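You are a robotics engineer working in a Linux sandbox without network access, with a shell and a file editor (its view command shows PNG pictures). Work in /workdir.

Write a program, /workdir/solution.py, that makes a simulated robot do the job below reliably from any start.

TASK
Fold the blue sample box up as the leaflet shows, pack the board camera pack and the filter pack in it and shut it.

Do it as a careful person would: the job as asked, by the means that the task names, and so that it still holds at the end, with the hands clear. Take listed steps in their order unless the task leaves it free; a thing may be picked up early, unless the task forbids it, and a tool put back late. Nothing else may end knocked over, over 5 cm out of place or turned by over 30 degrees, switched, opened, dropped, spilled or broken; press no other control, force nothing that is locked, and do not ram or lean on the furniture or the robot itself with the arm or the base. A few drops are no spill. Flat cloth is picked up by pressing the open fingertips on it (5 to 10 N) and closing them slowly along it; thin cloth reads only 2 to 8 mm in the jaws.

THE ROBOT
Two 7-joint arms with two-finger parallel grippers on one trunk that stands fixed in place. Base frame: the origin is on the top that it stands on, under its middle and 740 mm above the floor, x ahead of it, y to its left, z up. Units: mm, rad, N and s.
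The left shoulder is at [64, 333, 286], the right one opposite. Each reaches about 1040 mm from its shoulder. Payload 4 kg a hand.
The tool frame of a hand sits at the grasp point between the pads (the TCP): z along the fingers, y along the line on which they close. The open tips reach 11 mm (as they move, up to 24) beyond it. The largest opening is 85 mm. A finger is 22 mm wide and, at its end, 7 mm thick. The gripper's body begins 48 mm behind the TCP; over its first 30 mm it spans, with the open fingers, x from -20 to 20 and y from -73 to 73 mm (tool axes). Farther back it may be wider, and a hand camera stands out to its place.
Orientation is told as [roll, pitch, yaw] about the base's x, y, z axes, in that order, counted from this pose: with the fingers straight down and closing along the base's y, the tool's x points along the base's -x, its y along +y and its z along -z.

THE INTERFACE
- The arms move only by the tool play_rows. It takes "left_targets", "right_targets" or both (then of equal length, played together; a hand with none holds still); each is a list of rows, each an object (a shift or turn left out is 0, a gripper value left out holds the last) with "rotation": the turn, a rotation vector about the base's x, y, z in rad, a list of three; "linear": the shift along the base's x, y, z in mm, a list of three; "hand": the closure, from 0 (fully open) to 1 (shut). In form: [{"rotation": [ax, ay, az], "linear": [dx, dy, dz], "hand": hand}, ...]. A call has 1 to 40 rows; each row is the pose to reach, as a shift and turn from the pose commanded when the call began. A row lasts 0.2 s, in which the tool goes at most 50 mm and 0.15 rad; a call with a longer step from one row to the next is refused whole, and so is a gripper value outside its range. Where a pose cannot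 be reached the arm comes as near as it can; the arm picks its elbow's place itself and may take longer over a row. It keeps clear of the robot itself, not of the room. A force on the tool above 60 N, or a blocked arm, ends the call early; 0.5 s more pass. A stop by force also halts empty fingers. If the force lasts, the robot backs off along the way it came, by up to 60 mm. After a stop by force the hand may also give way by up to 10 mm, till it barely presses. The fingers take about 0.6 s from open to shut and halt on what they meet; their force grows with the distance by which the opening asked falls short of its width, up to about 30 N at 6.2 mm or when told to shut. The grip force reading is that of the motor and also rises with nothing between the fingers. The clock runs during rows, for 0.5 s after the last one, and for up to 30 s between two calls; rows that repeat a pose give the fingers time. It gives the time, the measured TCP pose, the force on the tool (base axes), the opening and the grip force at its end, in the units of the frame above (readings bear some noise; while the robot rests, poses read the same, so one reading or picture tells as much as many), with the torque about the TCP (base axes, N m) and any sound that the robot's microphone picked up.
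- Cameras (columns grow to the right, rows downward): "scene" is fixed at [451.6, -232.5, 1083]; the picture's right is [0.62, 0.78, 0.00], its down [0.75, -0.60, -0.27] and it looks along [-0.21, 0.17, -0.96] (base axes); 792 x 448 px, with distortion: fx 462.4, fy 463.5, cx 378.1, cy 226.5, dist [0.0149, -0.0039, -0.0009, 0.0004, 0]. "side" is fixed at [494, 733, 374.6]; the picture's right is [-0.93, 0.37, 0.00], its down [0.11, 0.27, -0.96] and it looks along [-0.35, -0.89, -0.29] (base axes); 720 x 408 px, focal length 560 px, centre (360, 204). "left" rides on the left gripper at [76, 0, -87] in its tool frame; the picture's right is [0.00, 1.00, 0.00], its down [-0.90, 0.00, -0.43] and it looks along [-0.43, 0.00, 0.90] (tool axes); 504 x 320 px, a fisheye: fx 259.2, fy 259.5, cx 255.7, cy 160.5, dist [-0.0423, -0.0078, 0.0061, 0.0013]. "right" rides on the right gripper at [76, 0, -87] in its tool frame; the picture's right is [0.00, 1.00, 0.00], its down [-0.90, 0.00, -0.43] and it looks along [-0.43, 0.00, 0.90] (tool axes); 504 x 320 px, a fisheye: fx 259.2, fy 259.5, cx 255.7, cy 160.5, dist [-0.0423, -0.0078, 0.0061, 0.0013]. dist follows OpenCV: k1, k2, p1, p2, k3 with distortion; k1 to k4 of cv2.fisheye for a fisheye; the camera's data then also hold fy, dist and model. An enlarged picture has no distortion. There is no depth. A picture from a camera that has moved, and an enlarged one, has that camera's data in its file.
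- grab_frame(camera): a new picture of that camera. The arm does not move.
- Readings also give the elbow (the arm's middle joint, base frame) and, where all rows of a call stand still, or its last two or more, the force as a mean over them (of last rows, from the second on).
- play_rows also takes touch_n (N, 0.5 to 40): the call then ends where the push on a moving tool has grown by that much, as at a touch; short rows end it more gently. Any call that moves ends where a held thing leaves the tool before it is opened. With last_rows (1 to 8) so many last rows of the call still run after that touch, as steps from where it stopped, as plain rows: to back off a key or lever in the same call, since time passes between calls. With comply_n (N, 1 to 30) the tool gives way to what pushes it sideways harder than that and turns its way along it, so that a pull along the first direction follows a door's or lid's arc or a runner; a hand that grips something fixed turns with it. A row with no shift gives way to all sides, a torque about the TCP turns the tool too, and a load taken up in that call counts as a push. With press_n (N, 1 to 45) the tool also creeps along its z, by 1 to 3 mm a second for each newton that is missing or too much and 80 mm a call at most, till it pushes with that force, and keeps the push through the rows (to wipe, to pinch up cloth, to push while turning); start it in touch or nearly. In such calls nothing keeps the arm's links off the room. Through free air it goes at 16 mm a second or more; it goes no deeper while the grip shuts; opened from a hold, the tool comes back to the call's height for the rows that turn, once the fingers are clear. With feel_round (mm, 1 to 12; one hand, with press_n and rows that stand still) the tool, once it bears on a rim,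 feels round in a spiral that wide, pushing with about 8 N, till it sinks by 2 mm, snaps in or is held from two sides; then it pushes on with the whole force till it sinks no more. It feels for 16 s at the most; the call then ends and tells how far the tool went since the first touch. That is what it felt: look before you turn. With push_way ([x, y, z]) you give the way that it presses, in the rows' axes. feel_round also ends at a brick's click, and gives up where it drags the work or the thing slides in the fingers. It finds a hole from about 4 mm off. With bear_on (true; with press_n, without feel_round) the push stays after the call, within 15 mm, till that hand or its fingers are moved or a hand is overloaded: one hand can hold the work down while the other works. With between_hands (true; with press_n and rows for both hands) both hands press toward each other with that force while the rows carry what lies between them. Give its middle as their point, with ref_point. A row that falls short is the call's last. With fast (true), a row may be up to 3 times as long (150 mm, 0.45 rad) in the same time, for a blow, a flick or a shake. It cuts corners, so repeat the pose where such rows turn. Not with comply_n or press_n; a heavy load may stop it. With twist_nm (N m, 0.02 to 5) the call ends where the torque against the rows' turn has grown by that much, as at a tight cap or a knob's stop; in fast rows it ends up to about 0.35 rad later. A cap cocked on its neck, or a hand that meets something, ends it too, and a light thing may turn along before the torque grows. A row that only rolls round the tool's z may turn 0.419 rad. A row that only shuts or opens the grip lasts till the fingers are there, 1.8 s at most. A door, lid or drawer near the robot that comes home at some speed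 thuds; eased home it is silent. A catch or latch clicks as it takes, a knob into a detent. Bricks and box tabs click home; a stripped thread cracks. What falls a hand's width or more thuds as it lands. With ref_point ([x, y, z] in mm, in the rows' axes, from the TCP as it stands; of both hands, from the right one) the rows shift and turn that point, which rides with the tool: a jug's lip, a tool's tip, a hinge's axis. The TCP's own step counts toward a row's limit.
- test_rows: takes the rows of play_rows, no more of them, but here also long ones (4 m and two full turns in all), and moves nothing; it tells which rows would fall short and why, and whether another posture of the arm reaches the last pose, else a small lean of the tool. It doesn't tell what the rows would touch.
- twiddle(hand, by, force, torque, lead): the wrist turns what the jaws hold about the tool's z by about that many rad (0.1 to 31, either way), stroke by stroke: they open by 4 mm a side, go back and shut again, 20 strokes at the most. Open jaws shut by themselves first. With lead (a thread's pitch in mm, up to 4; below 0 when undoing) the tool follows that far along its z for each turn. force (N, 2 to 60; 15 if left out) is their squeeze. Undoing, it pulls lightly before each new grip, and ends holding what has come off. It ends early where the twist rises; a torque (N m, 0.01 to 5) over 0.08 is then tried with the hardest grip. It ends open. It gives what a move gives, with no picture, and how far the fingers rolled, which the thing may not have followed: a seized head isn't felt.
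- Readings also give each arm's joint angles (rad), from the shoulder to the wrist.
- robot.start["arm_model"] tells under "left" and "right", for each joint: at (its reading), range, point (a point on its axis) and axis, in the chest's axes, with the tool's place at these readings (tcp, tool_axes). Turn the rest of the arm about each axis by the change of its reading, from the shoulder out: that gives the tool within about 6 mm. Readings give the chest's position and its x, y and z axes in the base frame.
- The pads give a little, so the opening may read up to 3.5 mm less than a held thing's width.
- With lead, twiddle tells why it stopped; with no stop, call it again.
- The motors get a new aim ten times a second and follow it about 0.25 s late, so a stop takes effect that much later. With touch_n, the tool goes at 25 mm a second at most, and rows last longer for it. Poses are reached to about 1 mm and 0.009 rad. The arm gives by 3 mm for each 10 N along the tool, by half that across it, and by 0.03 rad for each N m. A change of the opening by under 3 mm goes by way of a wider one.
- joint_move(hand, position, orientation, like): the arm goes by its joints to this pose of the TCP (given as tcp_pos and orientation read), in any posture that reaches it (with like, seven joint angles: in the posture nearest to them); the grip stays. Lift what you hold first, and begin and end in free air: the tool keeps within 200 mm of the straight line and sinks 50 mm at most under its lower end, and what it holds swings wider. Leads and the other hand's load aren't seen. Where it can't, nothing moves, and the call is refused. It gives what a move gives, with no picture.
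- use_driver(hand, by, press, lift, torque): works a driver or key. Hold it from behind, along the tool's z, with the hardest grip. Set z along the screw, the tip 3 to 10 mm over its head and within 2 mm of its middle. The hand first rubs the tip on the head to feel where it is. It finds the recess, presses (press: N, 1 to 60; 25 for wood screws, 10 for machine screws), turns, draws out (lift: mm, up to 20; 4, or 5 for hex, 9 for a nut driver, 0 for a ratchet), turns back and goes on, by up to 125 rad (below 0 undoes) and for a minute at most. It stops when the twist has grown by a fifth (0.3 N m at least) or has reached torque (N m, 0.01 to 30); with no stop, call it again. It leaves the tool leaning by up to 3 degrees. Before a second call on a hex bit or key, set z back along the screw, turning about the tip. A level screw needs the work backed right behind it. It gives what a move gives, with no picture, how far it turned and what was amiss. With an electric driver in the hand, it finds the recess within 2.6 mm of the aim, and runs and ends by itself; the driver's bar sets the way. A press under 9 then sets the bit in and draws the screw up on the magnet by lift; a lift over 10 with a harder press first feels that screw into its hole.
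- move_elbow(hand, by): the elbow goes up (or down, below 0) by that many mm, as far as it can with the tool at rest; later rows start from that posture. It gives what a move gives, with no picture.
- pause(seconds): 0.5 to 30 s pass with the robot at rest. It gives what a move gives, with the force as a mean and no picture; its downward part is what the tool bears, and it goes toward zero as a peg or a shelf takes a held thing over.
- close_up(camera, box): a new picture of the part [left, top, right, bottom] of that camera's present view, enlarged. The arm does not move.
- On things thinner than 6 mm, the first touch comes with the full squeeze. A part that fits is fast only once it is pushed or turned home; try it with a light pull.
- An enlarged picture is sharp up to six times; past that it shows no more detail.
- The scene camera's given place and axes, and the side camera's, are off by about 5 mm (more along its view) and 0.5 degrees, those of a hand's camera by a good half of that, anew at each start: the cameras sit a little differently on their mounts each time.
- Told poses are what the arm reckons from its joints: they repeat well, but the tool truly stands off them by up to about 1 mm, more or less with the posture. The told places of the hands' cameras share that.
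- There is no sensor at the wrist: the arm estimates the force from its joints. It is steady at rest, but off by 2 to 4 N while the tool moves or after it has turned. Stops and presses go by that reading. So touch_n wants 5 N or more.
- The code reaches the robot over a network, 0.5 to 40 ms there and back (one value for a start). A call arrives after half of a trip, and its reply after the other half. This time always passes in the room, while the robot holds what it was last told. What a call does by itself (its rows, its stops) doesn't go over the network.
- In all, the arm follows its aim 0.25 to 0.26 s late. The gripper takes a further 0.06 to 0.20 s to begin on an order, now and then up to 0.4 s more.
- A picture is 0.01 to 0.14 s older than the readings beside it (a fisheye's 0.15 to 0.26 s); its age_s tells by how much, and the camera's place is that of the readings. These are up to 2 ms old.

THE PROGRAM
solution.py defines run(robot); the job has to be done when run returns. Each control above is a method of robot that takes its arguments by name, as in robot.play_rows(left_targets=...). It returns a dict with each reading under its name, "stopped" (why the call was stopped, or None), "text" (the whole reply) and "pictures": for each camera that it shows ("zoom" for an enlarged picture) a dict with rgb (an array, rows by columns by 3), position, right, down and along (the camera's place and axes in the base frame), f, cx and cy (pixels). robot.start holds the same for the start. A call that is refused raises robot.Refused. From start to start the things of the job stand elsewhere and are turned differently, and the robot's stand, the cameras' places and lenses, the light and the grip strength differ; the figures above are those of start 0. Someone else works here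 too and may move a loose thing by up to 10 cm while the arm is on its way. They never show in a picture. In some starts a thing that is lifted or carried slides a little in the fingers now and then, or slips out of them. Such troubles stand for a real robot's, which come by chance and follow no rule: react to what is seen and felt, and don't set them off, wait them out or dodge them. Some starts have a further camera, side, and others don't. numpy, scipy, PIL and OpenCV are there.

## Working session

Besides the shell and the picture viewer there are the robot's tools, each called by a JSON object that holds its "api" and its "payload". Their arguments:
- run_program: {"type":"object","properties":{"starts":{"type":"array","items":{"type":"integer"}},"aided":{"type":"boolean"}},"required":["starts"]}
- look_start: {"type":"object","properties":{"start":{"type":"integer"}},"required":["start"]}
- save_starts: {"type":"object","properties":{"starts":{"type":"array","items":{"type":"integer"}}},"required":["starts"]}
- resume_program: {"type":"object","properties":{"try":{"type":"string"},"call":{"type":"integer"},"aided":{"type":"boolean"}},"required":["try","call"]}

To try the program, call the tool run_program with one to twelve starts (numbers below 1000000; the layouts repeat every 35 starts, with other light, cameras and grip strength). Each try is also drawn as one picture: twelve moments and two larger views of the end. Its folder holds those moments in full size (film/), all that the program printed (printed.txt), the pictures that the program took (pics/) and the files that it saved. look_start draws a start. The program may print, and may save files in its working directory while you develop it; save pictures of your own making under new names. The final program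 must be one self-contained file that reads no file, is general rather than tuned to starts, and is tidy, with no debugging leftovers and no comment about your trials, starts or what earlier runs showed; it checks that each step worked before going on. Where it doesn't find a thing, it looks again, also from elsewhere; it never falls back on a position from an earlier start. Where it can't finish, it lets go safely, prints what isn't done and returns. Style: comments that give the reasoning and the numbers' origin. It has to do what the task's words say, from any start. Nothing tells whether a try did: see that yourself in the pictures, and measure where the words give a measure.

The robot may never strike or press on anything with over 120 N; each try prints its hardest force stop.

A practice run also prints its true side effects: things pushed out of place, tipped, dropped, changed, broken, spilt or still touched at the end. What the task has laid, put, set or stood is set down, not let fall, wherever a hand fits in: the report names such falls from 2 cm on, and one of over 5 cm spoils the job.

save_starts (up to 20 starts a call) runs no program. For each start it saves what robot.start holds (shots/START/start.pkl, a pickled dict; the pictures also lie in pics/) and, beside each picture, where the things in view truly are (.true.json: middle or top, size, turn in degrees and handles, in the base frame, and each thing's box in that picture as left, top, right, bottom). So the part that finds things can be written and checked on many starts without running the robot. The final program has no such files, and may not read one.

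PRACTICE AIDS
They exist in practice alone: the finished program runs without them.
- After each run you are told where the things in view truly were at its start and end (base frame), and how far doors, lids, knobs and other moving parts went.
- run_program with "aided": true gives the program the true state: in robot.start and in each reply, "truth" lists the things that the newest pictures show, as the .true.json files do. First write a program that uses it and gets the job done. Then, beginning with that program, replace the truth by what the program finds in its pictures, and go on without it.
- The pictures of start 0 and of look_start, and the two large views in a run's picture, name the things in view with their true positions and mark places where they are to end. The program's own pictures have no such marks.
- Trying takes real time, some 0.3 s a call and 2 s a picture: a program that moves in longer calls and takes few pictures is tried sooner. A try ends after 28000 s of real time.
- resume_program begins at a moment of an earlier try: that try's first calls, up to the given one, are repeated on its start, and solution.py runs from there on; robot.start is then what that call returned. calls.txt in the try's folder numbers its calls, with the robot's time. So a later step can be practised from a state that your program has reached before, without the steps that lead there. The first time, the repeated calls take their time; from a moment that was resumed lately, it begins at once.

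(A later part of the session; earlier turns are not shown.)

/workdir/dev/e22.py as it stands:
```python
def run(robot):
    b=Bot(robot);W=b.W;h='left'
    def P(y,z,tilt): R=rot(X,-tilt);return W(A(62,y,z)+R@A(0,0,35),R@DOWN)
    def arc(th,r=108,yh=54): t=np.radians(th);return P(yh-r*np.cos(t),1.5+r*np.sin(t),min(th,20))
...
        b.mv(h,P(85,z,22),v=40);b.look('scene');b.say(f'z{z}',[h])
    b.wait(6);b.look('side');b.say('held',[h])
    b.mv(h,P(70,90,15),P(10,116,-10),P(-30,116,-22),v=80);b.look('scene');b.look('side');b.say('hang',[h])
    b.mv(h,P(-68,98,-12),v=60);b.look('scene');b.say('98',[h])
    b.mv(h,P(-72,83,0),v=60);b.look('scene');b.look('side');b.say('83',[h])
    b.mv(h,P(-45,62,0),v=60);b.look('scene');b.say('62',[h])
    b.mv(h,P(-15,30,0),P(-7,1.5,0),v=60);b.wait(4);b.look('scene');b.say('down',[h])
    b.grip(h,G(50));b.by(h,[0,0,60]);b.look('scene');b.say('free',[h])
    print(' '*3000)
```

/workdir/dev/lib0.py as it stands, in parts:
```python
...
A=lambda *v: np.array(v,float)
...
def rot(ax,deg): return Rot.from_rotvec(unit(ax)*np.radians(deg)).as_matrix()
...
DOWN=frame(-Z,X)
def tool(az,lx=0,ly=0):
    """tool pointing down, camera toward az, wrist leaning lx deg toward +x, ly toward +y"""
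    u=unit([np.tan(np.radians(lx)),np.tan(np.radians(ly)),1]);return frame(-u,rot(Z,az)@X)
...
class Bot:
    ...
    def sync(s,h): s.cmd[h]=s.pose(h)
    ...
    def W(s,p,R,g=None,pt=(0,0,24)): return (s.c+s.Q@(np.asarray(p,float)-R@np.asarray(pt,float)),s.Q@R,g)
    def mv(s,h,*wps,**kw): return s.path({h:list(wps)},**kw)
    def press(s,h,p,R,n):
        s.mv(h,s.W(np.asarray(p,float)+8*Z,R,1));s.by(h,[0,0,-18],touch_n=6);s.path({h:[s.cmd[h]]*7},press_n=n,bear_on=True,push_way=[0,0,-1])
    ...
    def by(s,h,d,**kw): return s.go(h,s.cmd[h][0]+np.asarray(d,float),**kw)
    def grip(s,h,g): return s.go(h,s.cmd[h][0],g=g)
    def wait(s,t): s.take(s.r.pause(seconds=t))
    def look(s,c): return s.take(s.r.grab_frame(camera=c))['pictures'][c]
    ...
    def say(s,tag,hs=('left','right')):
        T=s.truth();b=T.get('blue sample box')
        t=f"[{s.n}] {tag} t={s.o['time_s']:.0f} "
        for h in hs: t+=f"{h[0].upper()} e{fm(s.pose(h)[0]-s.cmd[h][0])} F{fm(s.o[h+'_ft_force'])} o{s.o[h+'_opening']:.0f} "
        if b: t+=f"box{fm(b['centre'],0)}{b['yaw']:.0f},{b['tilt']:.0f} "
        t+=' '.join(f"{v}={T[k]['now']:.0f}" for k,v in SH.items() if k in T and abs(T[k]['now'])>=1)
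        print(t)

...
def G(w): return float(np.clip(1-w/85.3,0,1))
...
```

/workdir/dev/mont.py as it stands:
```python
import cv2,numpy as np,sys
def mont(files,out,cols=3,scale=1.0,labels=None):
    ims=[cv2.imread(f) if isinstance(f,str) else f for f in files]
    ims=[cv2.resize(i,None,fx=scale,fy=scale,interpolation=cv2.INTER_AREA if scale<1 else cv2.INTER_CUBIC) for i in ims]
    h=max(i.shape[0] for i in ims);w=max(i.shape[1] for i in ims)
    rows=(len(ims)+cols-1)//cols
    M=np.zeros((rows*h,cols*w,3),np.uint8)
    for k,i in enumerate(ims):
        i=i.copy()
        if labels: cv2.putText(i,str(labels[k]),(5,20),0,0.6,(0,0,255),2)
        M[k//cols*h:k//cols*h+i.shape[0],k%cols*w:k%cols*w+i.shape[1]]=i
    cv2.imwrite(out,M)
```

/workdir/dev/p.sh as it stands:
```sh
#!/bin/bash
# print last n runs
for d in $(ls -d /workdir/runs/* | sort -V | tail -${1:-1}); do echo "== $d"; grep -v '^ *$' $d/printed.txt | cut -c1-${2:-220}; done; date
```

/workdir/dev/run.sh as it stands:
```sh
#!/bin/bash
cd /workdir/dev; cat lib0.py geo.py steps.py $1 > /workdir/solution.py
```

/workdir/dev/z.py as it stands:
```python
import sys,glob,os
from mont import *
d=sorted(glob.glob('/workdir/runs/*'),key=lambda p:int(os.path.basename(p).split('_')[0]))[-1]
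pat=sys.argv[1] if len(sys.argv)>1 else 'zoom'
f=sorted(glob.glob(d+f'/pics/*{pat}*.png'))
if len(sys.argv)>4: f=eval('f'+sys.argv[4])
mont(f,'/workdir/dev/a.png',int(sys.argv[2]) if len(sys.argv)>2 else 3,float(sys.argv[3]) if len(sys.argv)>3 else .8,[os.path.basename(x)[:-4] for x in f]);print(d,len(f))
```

{"api": "resume_program", "payload": {"try": "021_start32", "call": 120, "aided": true}}

```text
start 32: the program ran to its end; ended at 365 s after 29 calls; force stops 0; side effects: none; picture: runs/033_start32/film.png
truly, at the start (base frame, mm): blue sample box middle [251.0, -30.0, 2.0], turned 104.0 degrees; board camera pack middle [208.0, -333.0, 10.0], turned -120.0 degrees; blue sample box inside top [247.0, -31.0, 3.0], turned 104.0 degrees; filter pack middle [81.0, 159.0, 9.0], turned 98.0 degrees; blue sample box front wall middle [333.0, -10.0, 2.0], turned to 0.0 degrees (shut 90.0, open 0.0); blue sample box right front ear middle [307.0, 95.0, 2.0], turned to -0.0 degrees (shut 90.0, open 0.0); blue sample box left front ear middle [357.0, -116.0, 2.0], turned to -0.0 degrees (shut 90.0, open 0.0)
truly, at the end (base frame, mm): blue sample box middle [211.0, -1.0, 18.0], turned 90.0 degrees; board camera pack middle [208.0, -333.0, 10.0], turned -120.0 degrees; blue sample box inside top [207.0, -1.0, 18.0], turned 90.0 degrees; filter pack middle [66.0, 167.0, 9.0], turned 86.0 degrees; blue sample box right front ear middle [271.0, 107.0, 62.0], turned to -12.3 degrees (shut 90.0, open 0.0); blue sample box front wall middle [266.0, -1.0, 63.0], turned to 67.3 degrees (shut 90.0, open 0.0); blue sample box right outer wall middle [211.0, 118.0, 18.0], turned to 0.3 degrees (shut 90.0, open 0.0); blue sample box right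 wall top middle [211.0, 152.0, 18.0], turned to -0.0 degrees (shut 90.0, open 0.0); blue sample box right inner wall middle [211.0, 185.0, 18.0], turned to -0.0 degrees (shut 90.0, open 0.0); blue sample box left front ear middle [271.0, -109.0, 62.0], turned to -12.3 degrees (shut 90.0, open 0.0); blue sample box right back ear middle [131.0, 108.0, 2.0], turned to 0.1 degrees (shut 90.0, open 0.0); blue sample box back wall middle [129.0, -1.0, 2.0], turned to 18.1 degrees (shut 90.0, open 0.0); blue sample box left outer wall middle [211.0, -120.0, 18.0], turned to 0.3 degrees (shut 90.0, open 0.0); blue sample box left wall top middle [211.0, -154.0, 18.0], turned to -0.0 degrees (shut 90.0, open 0.0); blue sample box left back ear middle [131.0, -109.0, 3.0], turned to 0.4 degrees (shut 90.0, open 0.0); blue sample box right lid wing middle [46.0, 99.0, 3.0], turned to 0.0 degrees (shut 90.0, open 0.0)
truly, parts that move: blue sample box front wall turns from 90 (shut) to 0 (open) degrees: 0 at the start, 0 to 147.1 on the way, 67.3 at the end; blue sample box right front ear turns from 90 (shut) to 0 (open) degrees: -0 at the start, -27.9 to -0 on the way, -12.3 at the end; blue sample box left front ear turns from 90 (shut) to 0 (open) degrees: -0 at the start, -27.9 to -0 on the way, -12.3 at the end; blue sample box left outer wall turns from 90 (shut) to 0 (open) degrees: -0 at the start, -0 to 0.4 on the way, 0.3 at the end; blue sample box left back ear turns from 90 (shut) to 0 (open) degrees: 0 at the start, 0 to 0.4 on the way, 0.4 at the end; blue sample box back wall turns from 90 (shut) to 0 (open) degrees: -0 at the start, -0 to 81.4 on the way, 18.1 at the end; blue sample box left wall top turns from 90 (shut) to 0 (open) degrees: 0 at the start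, 0 to 0 on the way, -0 at the end; blue sample box left inner wall turns from 90 (shut) to 0 (open) degrees: 0 at the start, 0 to 0 on the way, -0 at the end
```

```bash
cd /workdir/dev; ./p.sh; python3 z.py side 2 .9 "[-4:]"
```

```text
== /workdir/runs/033_start32
[3] 111 t=339 L e(0.5 0.5 0.0) F(0.2 -1.6 2.0) o3 box(156 0 55)90,57 F=53 B=54 rfe=-12 lfe=-12 L=2
[5] z85 t=340 L e(-0.1 -0.4 0.6) F(-1.1 0.3 4.3) o3 box(150 -1 44)90,51 F=62 B=50 rfe=-12 lfe=-12
[7] z66 t=342 L e(0.8 -0.6 0.5) F(1.1 -0.9 5.0) o3 box(143 -1 34)91,37 F=76 B=36 rfe=-12 lfe=-12
[9] z56 t=342 L e(0.6 -0.4 0.3) F(1.5 -0.7 4.2) o3 box(139 -1 29)91,30 F=82 B=31 rfe=-12 lfe=-12
[11] z50 t=343 L e(1.7 -0.8 0.6) F(4.9 -1.3 5.6) o3 box(140 -1 27)91,27 F=86 B=29 rfe=-12 lfe=-12 L=-2
[13] held t=350 L e(1.6 -0.8 0.6) F(4.5 -1.2 5.5) o3 box(140 -1 27)91,27 F=86 B=29 rfe=-12 lfe=-12 L=-2
[16] hang t=353 L e(0.3 -0.2 -0.2) F(-1.2 1.4 0.2) o3 box(251 1 79)90,41 F=27 B=36 rfe=-12 lfe=-12
[18] 98 t=354 L e(-0.1 -0.3 -0.0) F(-1.6 0.5 0.4) o3 box(290 0 62)90,42 F=36 B=36 rfe=-12 lfe=-12
[21] 83 t=355 L e(-0.1 0.3 0.4) F(-0.3 0.1 0.6) o3 box(294 0 47)90,42 F=48 B=40 rfe=-12 lfe=-12
[23] 62 t=356 L e(-0.1 -0.5 -0.2) F(0.5 -0.7 1.8) o3 box(261 0 32)90,33 F=57 B=39 rfe=-12 lfe=-12
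[26] down t=362 L e(-0.2 -0.2 0.4) F(-0.6 1.0 2.7) o3 box(214 -1 2)90,0 F=90 B=9 rfe=-12 lfe=-12
[29] free t=364 L e(0.0 -0.2 0.6) F(-1.7 0.6 0.7) o50 box(211 -1 18)90,17 F=67 B=18 rfe=-12 lfe=-12
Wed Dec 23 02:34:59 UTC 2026
/workdir/runs/033_start32 4
```

View /workdir/dev/a.png

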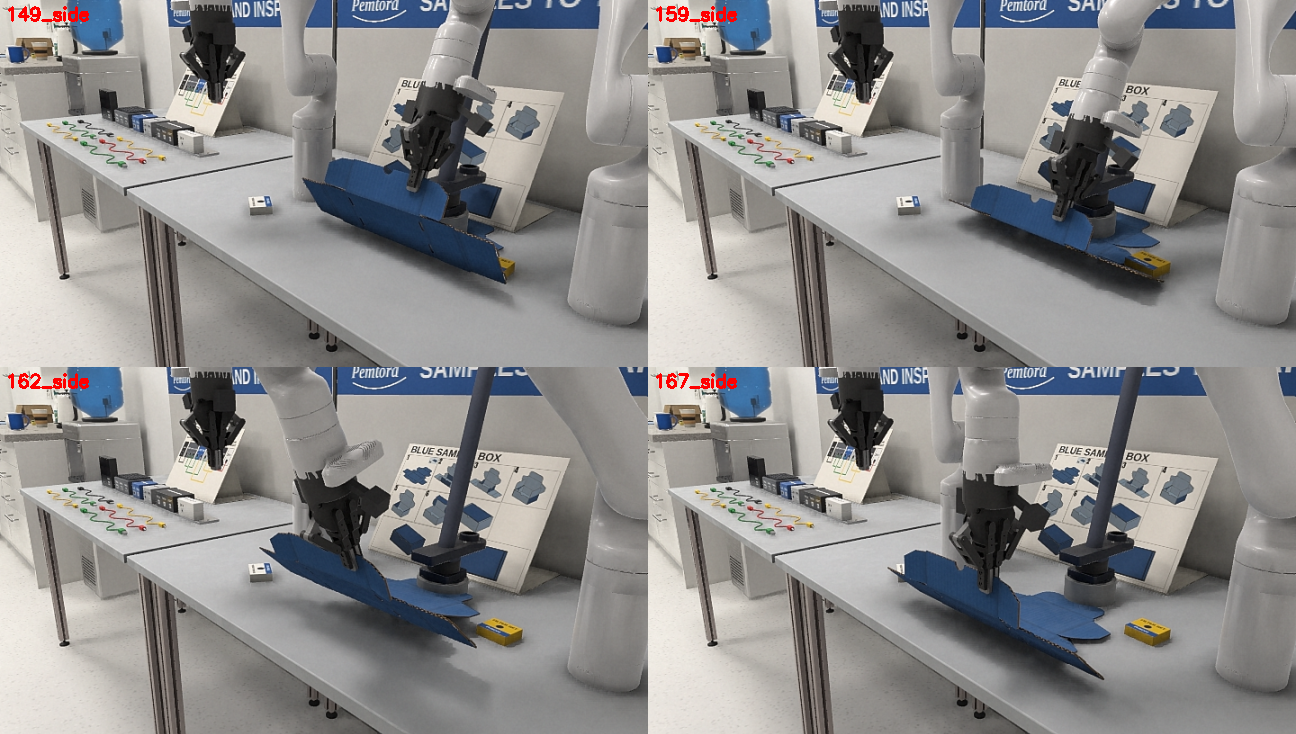

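```bash
cd /workdir/dev; python3 - <<'E'
s=open('e22.py').read()
s=s.replace("""    b.mv(h,*[arc(t,106.5,40) for t in range(55,113,8)],v=80);b.look('scene');b.look('side');b.say('111',[h])""",
"""    b.mv(h,arc(88,104.5),v=40);b.say('preload',[h])
    b.by('right',[0,0,30]);b.sync('right');b.mv('right',W([-110,110,130],tool(180,0,0)),W([-300,-60,250],tool(180)));b.look('scene');b.say('away',[h])
    b.mv(h,*[arc(t,104.5) for t in range(94,119,6)],v=80);b.look('scene');b.say('118',[h])""")
s=s.replace("for z in (85,66,56,50):\n        b.mv(h,P(78,z,22)","for z in (80,66,56,50):\n        b.mv(h,P(85,z,22)")
open('e22.py','w').write(s)
E
./run.sh e22.py
```

```text
(no output)
```

{"api": "resume_program", "payload": {"try": "021_start32", "call": 117, "aided": true}}

```text
start 32: the program ran to its end; ended at 363 s after 32 calls; force stops 0; side effects: none; picture: runs/034_start32/film.png
truly, at the start (base frame, mm): blue sample box middle [251.0, -30.0, 2.0], turned 104.0 degrees; board camera pack middle [208.0, -333.0, 10.0], turned -120.0 degrees; blue sample box inside top [247.0, -31.0, 3.0], turned 104.0 degrees; filter pack middle [81.0, 159.0, 9.0], turned 98.0 degrees; blue sample box front wall middle [333.0, -10.0, 2.0], turned to 0.0 degrees (shut 90.0, open 0.0); blue sample box right front ear middle [307.0, 95.0, 2.0], turned to -0.0 degrees (shut 90.0, open 0.0); blue sample box left front ear middle [357.0, -116.0, 2.0], turned to -0.0 degrees (shut 90.0, open 0.0)
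truly, at the end (base frame, mm): blue sample box middle [210.0, -3.0, 17.0], turned 90.0 degrees; board camera pack middle [208.0, -333.0, 10.0], turned -120.0 degrees; blue sample box inside top [206.0, -3.0, 18.0], turned 90.0 degrees; filter pack middle [57.0, 165.0, 9.0], turned 83.0 degrees; blue sample box right front ear middle [271.0, 105.0, 61.0], turned to -12.3 degrees (shut 90.0, open 0.0); blue sample box front wall middle [265.0, -3.0, 63.0], turned to 66.5 degrees (shut 90.0, open 0.0); blue sample box right outer wall middle [210.0, 116.0, 18.0], turned to 0.6 degrees (shut 90.0, open 0.0); blue sample box right wall top middle [211.0, 150.0, 18.0], turned to 0.3 degrees (shut 90.0, open 0.0); blue sample box right inner wall middle [211.0, 183.0, 19.0], turned to 0.3 degrees (shut 90.0, open 0.0); blue sample box left front ear middle [269.0, -111.0, 61.0], turned to -12.2 degrees (shut 90.0, open 0.0); blue sample box right back ear middle [130.0, 106.0, 3.0], turned to 1.4 degrees (shut 90.0, open 0.0); blue sample box back wall middle [127.0, -2.0, 3.0], turned to 17.9 degrees (shut 90.0, open 0.0); blue sample box left outer wall middle [209.0, -122.0, 17.0], turned to -0.3 degrees (shut 90.0, open 0.0); blue sample box left wall top middle [209.0, -156.0, 17.0], turned to 0.1 degrees (shut 90.0, open 0.0); blue sample box left back ear middle [128.0, -111.0, 3.0], turned to 0.4 degrees (shut 90.0, open 0.0); blue sample box right lid wing middle [45.0, 98.0, 3.0], turned to 1.3 degrees (shut 90.0, open 0.0)
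truly, parts that move: blue sample box front wall turns from 90 (shut) to 0 (open) degrees: 0 at the start, 0 to 147.1 on the way, 66.5 at the end; blue sample box right front ear turns from 90 (shut) to 0 (open) degrees: -0 at the start, -27.9 to -0 on the way, -12.3 at the end; blue sample box left front ear turns from 90 (shut) to 0 (open) degrees: -0 at the start, -27.9 to -0 on the way, -12.2 at the end; blue sample box left outer wall turns from 90 (shut) to 0 (open) degrees: -0 at the start, -0.3 to 0.2 on the way, -0.3 at the end; blue sample box left back ear turns from 90 (shut) to 0 (open) degrees: 0 at the start, 0 to 0.4 on the way, 0.4 at the end; blue sample box back wall turns from 90 (shut) to 0 (open) degrees: -0 at the start, -0 to 85.8 on the way, 17.9 at the end; blue sample box left wall top turns from 90 (shut) to 0 (open) degrees: 0 at the start, 0 to 0.2 on the way, 0.1 at the end; blue sample box left inner wall turns from 90 (shut) to 0 (open) degrees: 0 at the start, 0 to 0.1 on the way, 0.1 at the end
```

```bash
cd /workdir/dev; ./p.sh; python3 z.py side 3 .7 "[-3:]"
```

```text
== /workdir/runs/034_start32
[1] preload t=332 L e(0.2 0.7 2.7) F(3.0 6.1 14.3) o4 box(211 1 55)91,86 F=26 B=86 rfe=-12 lfe=-12 L=1
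[4] away t=336 L e(-0.7 -1.1 -0.3) F(-0.5 0.6 0.9) o3 box(176 -6 66)88,53 F=57 B=47 rfe=-12 lfe=-12 L=1 rw=1
[6] 118 t=338 L e(-0.7 -0.5 0.1) F(1.5 -1.7 3.1) o3 box(125 -6 53)88,55 F=55 B=56 rfe=-12 lfe=-12 rbe=2 ro=2 L=2 rw=1
[8] z80 t=339 L e(-0.4 -1.4 -0.7) F(-2.8 -0.4 2.5) o3 box(135 -6 45)88,44 F=68 B=45 rfe=-12 lfe=-12 rbe=1 ro=3 L=1 rw=1
[10] z66 t=340 L e(-0.4 -0.5 -0.0) F(-1.5 -1.5 3.1) o3 box(129 -4 38)88,35 F=77 B=41 rfe=-12 lfe=-12 rbe=2 ro=3 rw=1
[12] z56 t=340 L e(-0.6 -1.0 -0.2) F(-2.5 -0.2 4.1) o3 box(126 -5 33)88,29 F=83 B=38 rfe=-12 lfe=-12 rbe=2 ro=3 rw=1
[14] z50 t=341 L e(-0.2 -0.9 -0.0) F(0.2 -0.5 4.9) o3 box(126 -4 30)88,26 F=86 B=35 rfe=-12 lfe=-12 rbe=2 ro=3 rw=1
[16] held t=348 L e(-0.5 -0.8 -0.0) F(0.4 -0.5 4.2) o3 box(126 -4 30)88,26 F=86 B=35 rfe=-12 lfe=-12 rbe=2 ro=3 rw=1
[19] hang t=351 L e(-0.3 -1.2 -0.5) F(-1.1 0.9 0.7) o3 box(252 -8 83)91,42 F=26 B=36 rfe=-12 lfe=-12 rbe=1
[21] 98 t=352 L e(-0.6 -1.4 -0.9) F(-2.1 1.2 0.3) o3 box(289 -8 64)90,42 F=35 B=36 rfe=-12 lfe=-12 rbe=1
[24] 83 t=353 L e(-0.4 -1.0 0.2) F(-0.5 0.8 0.9) o3 box(293 -7 51)90,42 F=48 B=40 rfe=-12 lfe=-12 rbe=1 rw=1
[26] 62 t=354 L e(-0.7 -1.1 -0.4) F(0.9 -0.4 2.0) o3 box(259 -6 36)89,32 F=58 B=36 rfe=-12 lfe=-12 rbe=2 ro=4 rw=1
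[29] down t=361 L e(-0.6 -1.0 1.4) F(0.6 -0.4 8.7) o3 box(213 -4 5)90,3 F=89 B=10 rfe=-12 lfe=-12 rbe=2 ro=3 rw=1
[32] free t=363 L e(-0.2 -1.1 -0.2) F(-1.2 -0.5 -0.2) o50 box(210 -3 17)90,17 F=66 B=18 rfe=-12 lfe=-12 rbe=1 rw=1
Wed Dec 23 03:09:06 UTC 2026
/workdir/runs/034_start32 3
```

View /workdir/dev/a.png

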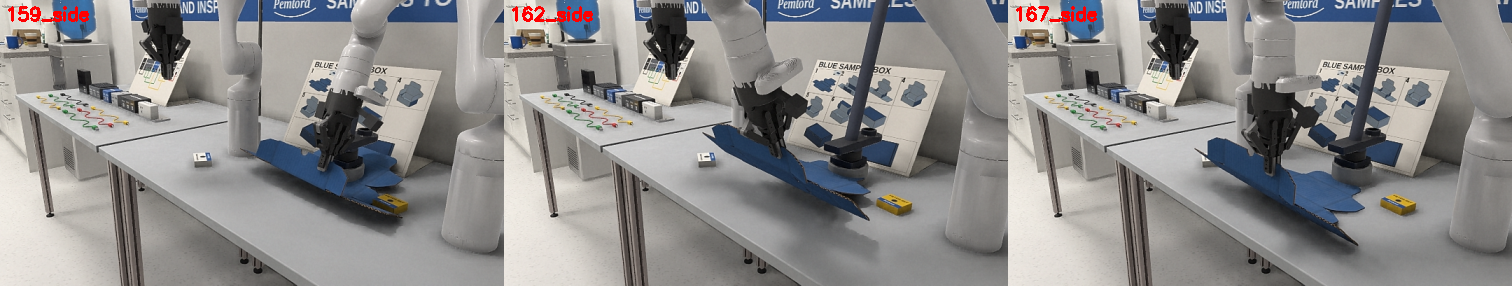

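```bash
cd /workdir/dev
cat > e22.py <<'E'
def run(robot):
    b=Bot(robot);W=b.W;h='left'
    def P(y,z,tilt): R=rot(X,-tilt);return W(A(62,y,z)+R@A(0,0,35),R@DOWN)
    def arc(th,r=108,yh=54): t=np.radians(th);return P(yh-r*np.cos(t),1.5+r*np.sin(t),min(th,20))
    b.c=A(300,25,0);b.mv(h,arc(50),v=80);b.look('scene');b.say('pulled',[h])
    R=tool(180);b.mv('right',W([-190,120,200],R,1),W([-100,178,90],R));b.press('right',[-100,178,3],R,15)
    b.mv(h,*[arc(t,107.5) for t in range(56,123,6)],v=80);b.look('scene');b.look('side');b.say('122')
    b.sync('right');b.mv('right',W([-110,185,60],R),W([-125,185,200],R),W([-220,100,260],R),W([-300,-60,250],R));b.look('scene');b.say('away',[h])
    for z in (80,64,56,50):
        b.mv(h,P(112,z,22),v=40);b.look('scene');b.say(f'z{z}',[h])
    b.wait(6);b.look('side');b.say('held',[h])
    b.c=A(262,0,0)
    b.mv(h,P(70,90,15),P(10,116,-10),P(-30,116,-22),v=80);b.look('scene');b.look('side');b.say('hang',[h])
    b.mv(h,P(-68,98,-12),v=60);b.look('scene');b.say('98',[h])
    b.mv(h,P(-72,83,0),v=60);b.look('scene');b.look('side');b.say('83',[h])
    b.mv(h,P(-45,62,0),v=60);b.look('scene');b.say('62',[h])
    b.mv(h,P(-15,30,0),P(-7,1.5,0),v=60);b.wait(4);b.look('scene');b.say('down',[h])
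    b.grip(h,G(50));b.by(h,[0,0,60]);b.look('scene');b.say('free',[h])
    print(' '*3000)
E
./run.sh e22.py
```

```text
(no output)
```

{"api": "resume_program", "payload": {"try": "021_start32", "call": 120, "aided": true}}

```text
start 32: the program ran to its end; ended at 378 s after 37 calls; force stops 0; side effects: none; picture: runs/035_start32/film.png
truly, at the start (base frame, mm): blue sample box middle [251.0, -30.0, 2.0], turned 104.0 degrees; board camera pack middle [208.0, -333.0, 10.0], turned -120.0 degrees; blue sample box inside top [247.0, -31.0, 3.0], turned 104.0 degrees; filter pack middle [81.0, 159.0, 9.0], turned 98.0 degrees; blue sample box front wall middle [333.0, -10.0, 2.0], turned to 0.0 degrees (shut 90.0, open 0.0); blue sample box right front ear middle [307.0, 95.0, 2.0], turned to -0.0 degrees (shut 90.0, open 0.0); blue sample box left front ear middle [357.0, -116.0, 2.0], turned to -0.0 degrees (shut 90.0, open 0.0)
truly, at the end (base frame, mm): blue sample box middle [191.0, -2.0, 5.0], turned 94.0 degrees; board camera pack middle [208.0, -333.0, 10.0], turned -120.0 degrees; blue sample box inside top [187.0, -2.0, 6.0], turned 94.0 degrees; filter pack middle [84.0, 178.0, 9.0], turned 105.0 degrees; blue sample box right front ear middle [265.0, 112.0, 17.0], turned to -11.1 degrees (shut 90.0, open 0.0); blue sample box front wall middle [271.0, 4.0, 22.0], turned to 24.9 degrees (shut 90.0, open 0.0); blue sample box right outer wall middle [183.0, 117.0, 5.0], turned to 0.3 degrees (shut 90.0, open 0.0); blue sample box right wall top middle [181.0, 151.0, 5.0], turned to -0.0 degrees (shut 90.0, open 0.0); blue sample box right lid wing middle [93.0, 92.0, 109.0], turned to 0.4 degrees (shut 90.0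, open 0.0); blue sample box right back ear middle [118.0, 103.0, 28.0], turned to -0.0 degrees (shut 90.0, open 0.0); blue sample box lid middle [99.0, -7.0, 108.0], turned to 8.7 degrees (shut 90.0, open 0.0); blue sample box back wall middle [125.0, -6.0, 30.0], turned to 69.8 degrees (shut 90.0, open 0.0); blue sample box right inner wall middle [178.0, 184.0, 5.0], turned to -0.0 degrees (shut 90.0, open 0.0); blue sample box left front ear middle [279.0, -104.0, 17.0], turned to -11.2 degrees (shut 90.0, open 0.0); blue sample box tuck flap middle [80.0, -9.0, 185.0], turned to 1.1 degrees (shut 90.0, open 0.0); blue sample box left outer wall middle [198.0, -120.0, 5.0], turned to 0.0 degrees (shut 90.0, open 0.0)
truly, parts that move: blue sample box front wall turns from 90 (shut) to 0 (open) degrees: 0 at the start, -51.4 to 87.6 on the way, 24.9 at the end; blue sample box right front ear turns from 90 (shut) to 0 (open) degrees: -0 at the start, -12.3 to -0 on the way, -11.1 at the end; blue sample box left front ear turns from 90 (shut) to 0 (open) degrees: -0 at the start, -12.3 to -0 on the way, -11.2 at the end; blue sample box right outer wall turns from 90 (shut) to 0 (open) degrees: 0 at the start, -4.1 to 0.5 on the way, 0.3 at the end; blue sample box right wall top turns from 90 (shut) to 0 (open) degrees: -0 at the start, -0 to -0 on the way, -0 at the end; blue sample box right inner wall turns from 90 (shut) to 0 (open) degrees: -0 at the start, -0 to -0 on the way, -0 at the end; blue sample box right back ear turns from 90 (shut) to 0 (open) degrees: 0 at the start, -5.4 to 0.3 on the way, -0 at the end; blue sample box back wall turns from 90 (shut) to 0 (open) degrees: 48.7 at the start, 47.5 to 140.7 on the way, 69.8 at the end
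```

```bash
cd /workdir/dev; ./p.sh; python3 z.py side 2 .8 "[-4:]"
```

```text
== /workdir/runs/035_start32
[2] pulled t=338 L e(-0.5 -0.1 0.2) F(-2.0 -0.9 1.1) o3 box(279 25 44)90,49 F=61 B=48 rfe=-12 lfe=-12
[9] 122 t=349 L e(-0.8 0.6 2.7) F(-2.8 2.0 9.9) o3 R e(-0.1 0.1 0.0) F(-1.7 -2.0 13.8) o0 box(216 25 49)90,120 F=-10 B=120 rfe=-12 lfe=-12 T=1
[11] away t=353 L e(-1.0 -0.0 2.2) F(-3.3 0.9 8.1) o3 box(217 25 48)90,121 F=-10 B=120 rfe=-12 lfe=-12 T=1
[13] z80 t=354 L e(-1.1 -0.1 1.8) F(-3.1 -0.9 6.9) o3 box(223 25 42)90,132 F=-20 B=132 rfe=-12 lfe=-12 T=1
[15] z64 t=355 L e(-3.0 -1.4 6.6) F(-8.4 1.6 24.5) o3 box(228 23 38)90,142 F=-30 B=139 rfe=-12 lfe=-12 ro=-4 L=3 T=1
[17] z56 t=356 L e(-2.0 -1.3 4.4) F(-6.4 -0.6 16.8) o3 box(233 23 40)90,154 F=-41 B=140 rfe=-12 lfe=-12 rbe=-3 ro=-3 L=14 T=1
[19] z50 t=356 L e(-1.9 -1.3 3.2) F(-5.3 -1.6 13.8) o3 box(236 23 41)90,163 F=-51 B=140 rfe=-12 lfe=-12 rbe=-4 ro=-2 L=23 T=1
[21] held t=363 L e(-1.8 -1.1 2.8) F(-4.7 -1.2 12.2) o3 box(237 23 41)90,164 F=-51 B=141 rfe=-12 lfe=-12 rbe=-5 ro=-1 L=23 T=1
[24] hang t=366 L e(-1.1 -0.3 0.4) F(-1.0 2.0 -0.5) o3 box(282 0 66)90,79 F=-11 B=70 rfe=-12 lfe=-12 L=9
[26] 98 t=367 L e(-0.6 -0.6 0.7) F(-1.4 0.8 1.1) o3 box(310 -1 52)90,68 F=10 B=70 rfe=-12 lfe=-12 L=9
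[29] 83 t=368 L e(-0.4 0.2 0.9) F(1.0 -0.5 3.1) o3 box(300 0 45)90,52 F=38 B=69 rfe=-12 lfe=-12 L=9
[31] 62 t=369 L e(-0.8 0.0 0.8) F(1.3 0.3 2.5) o3 box(262 0 34)90,36 F=53 B=69 rfe=-12 lfe=-12 L=9
[34] down t=376 L e(-0.8 0.5 0.6) F(-1.5 0.7 2.3) o3 box(214 0 3)90,2 F=88 B=69 rfe=-12 lfe=-12 L=9
[37] free t=378 L e(-1.1 0.1 0.2) F(-0.6 0.5 -1.1) o50 box(191 -2 5)94,3 F=25 B=70 rfe=-11 lfe=-11 L=9 T=1
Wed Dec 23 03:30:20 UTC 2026
/workdir/runs/035_start32 4
```

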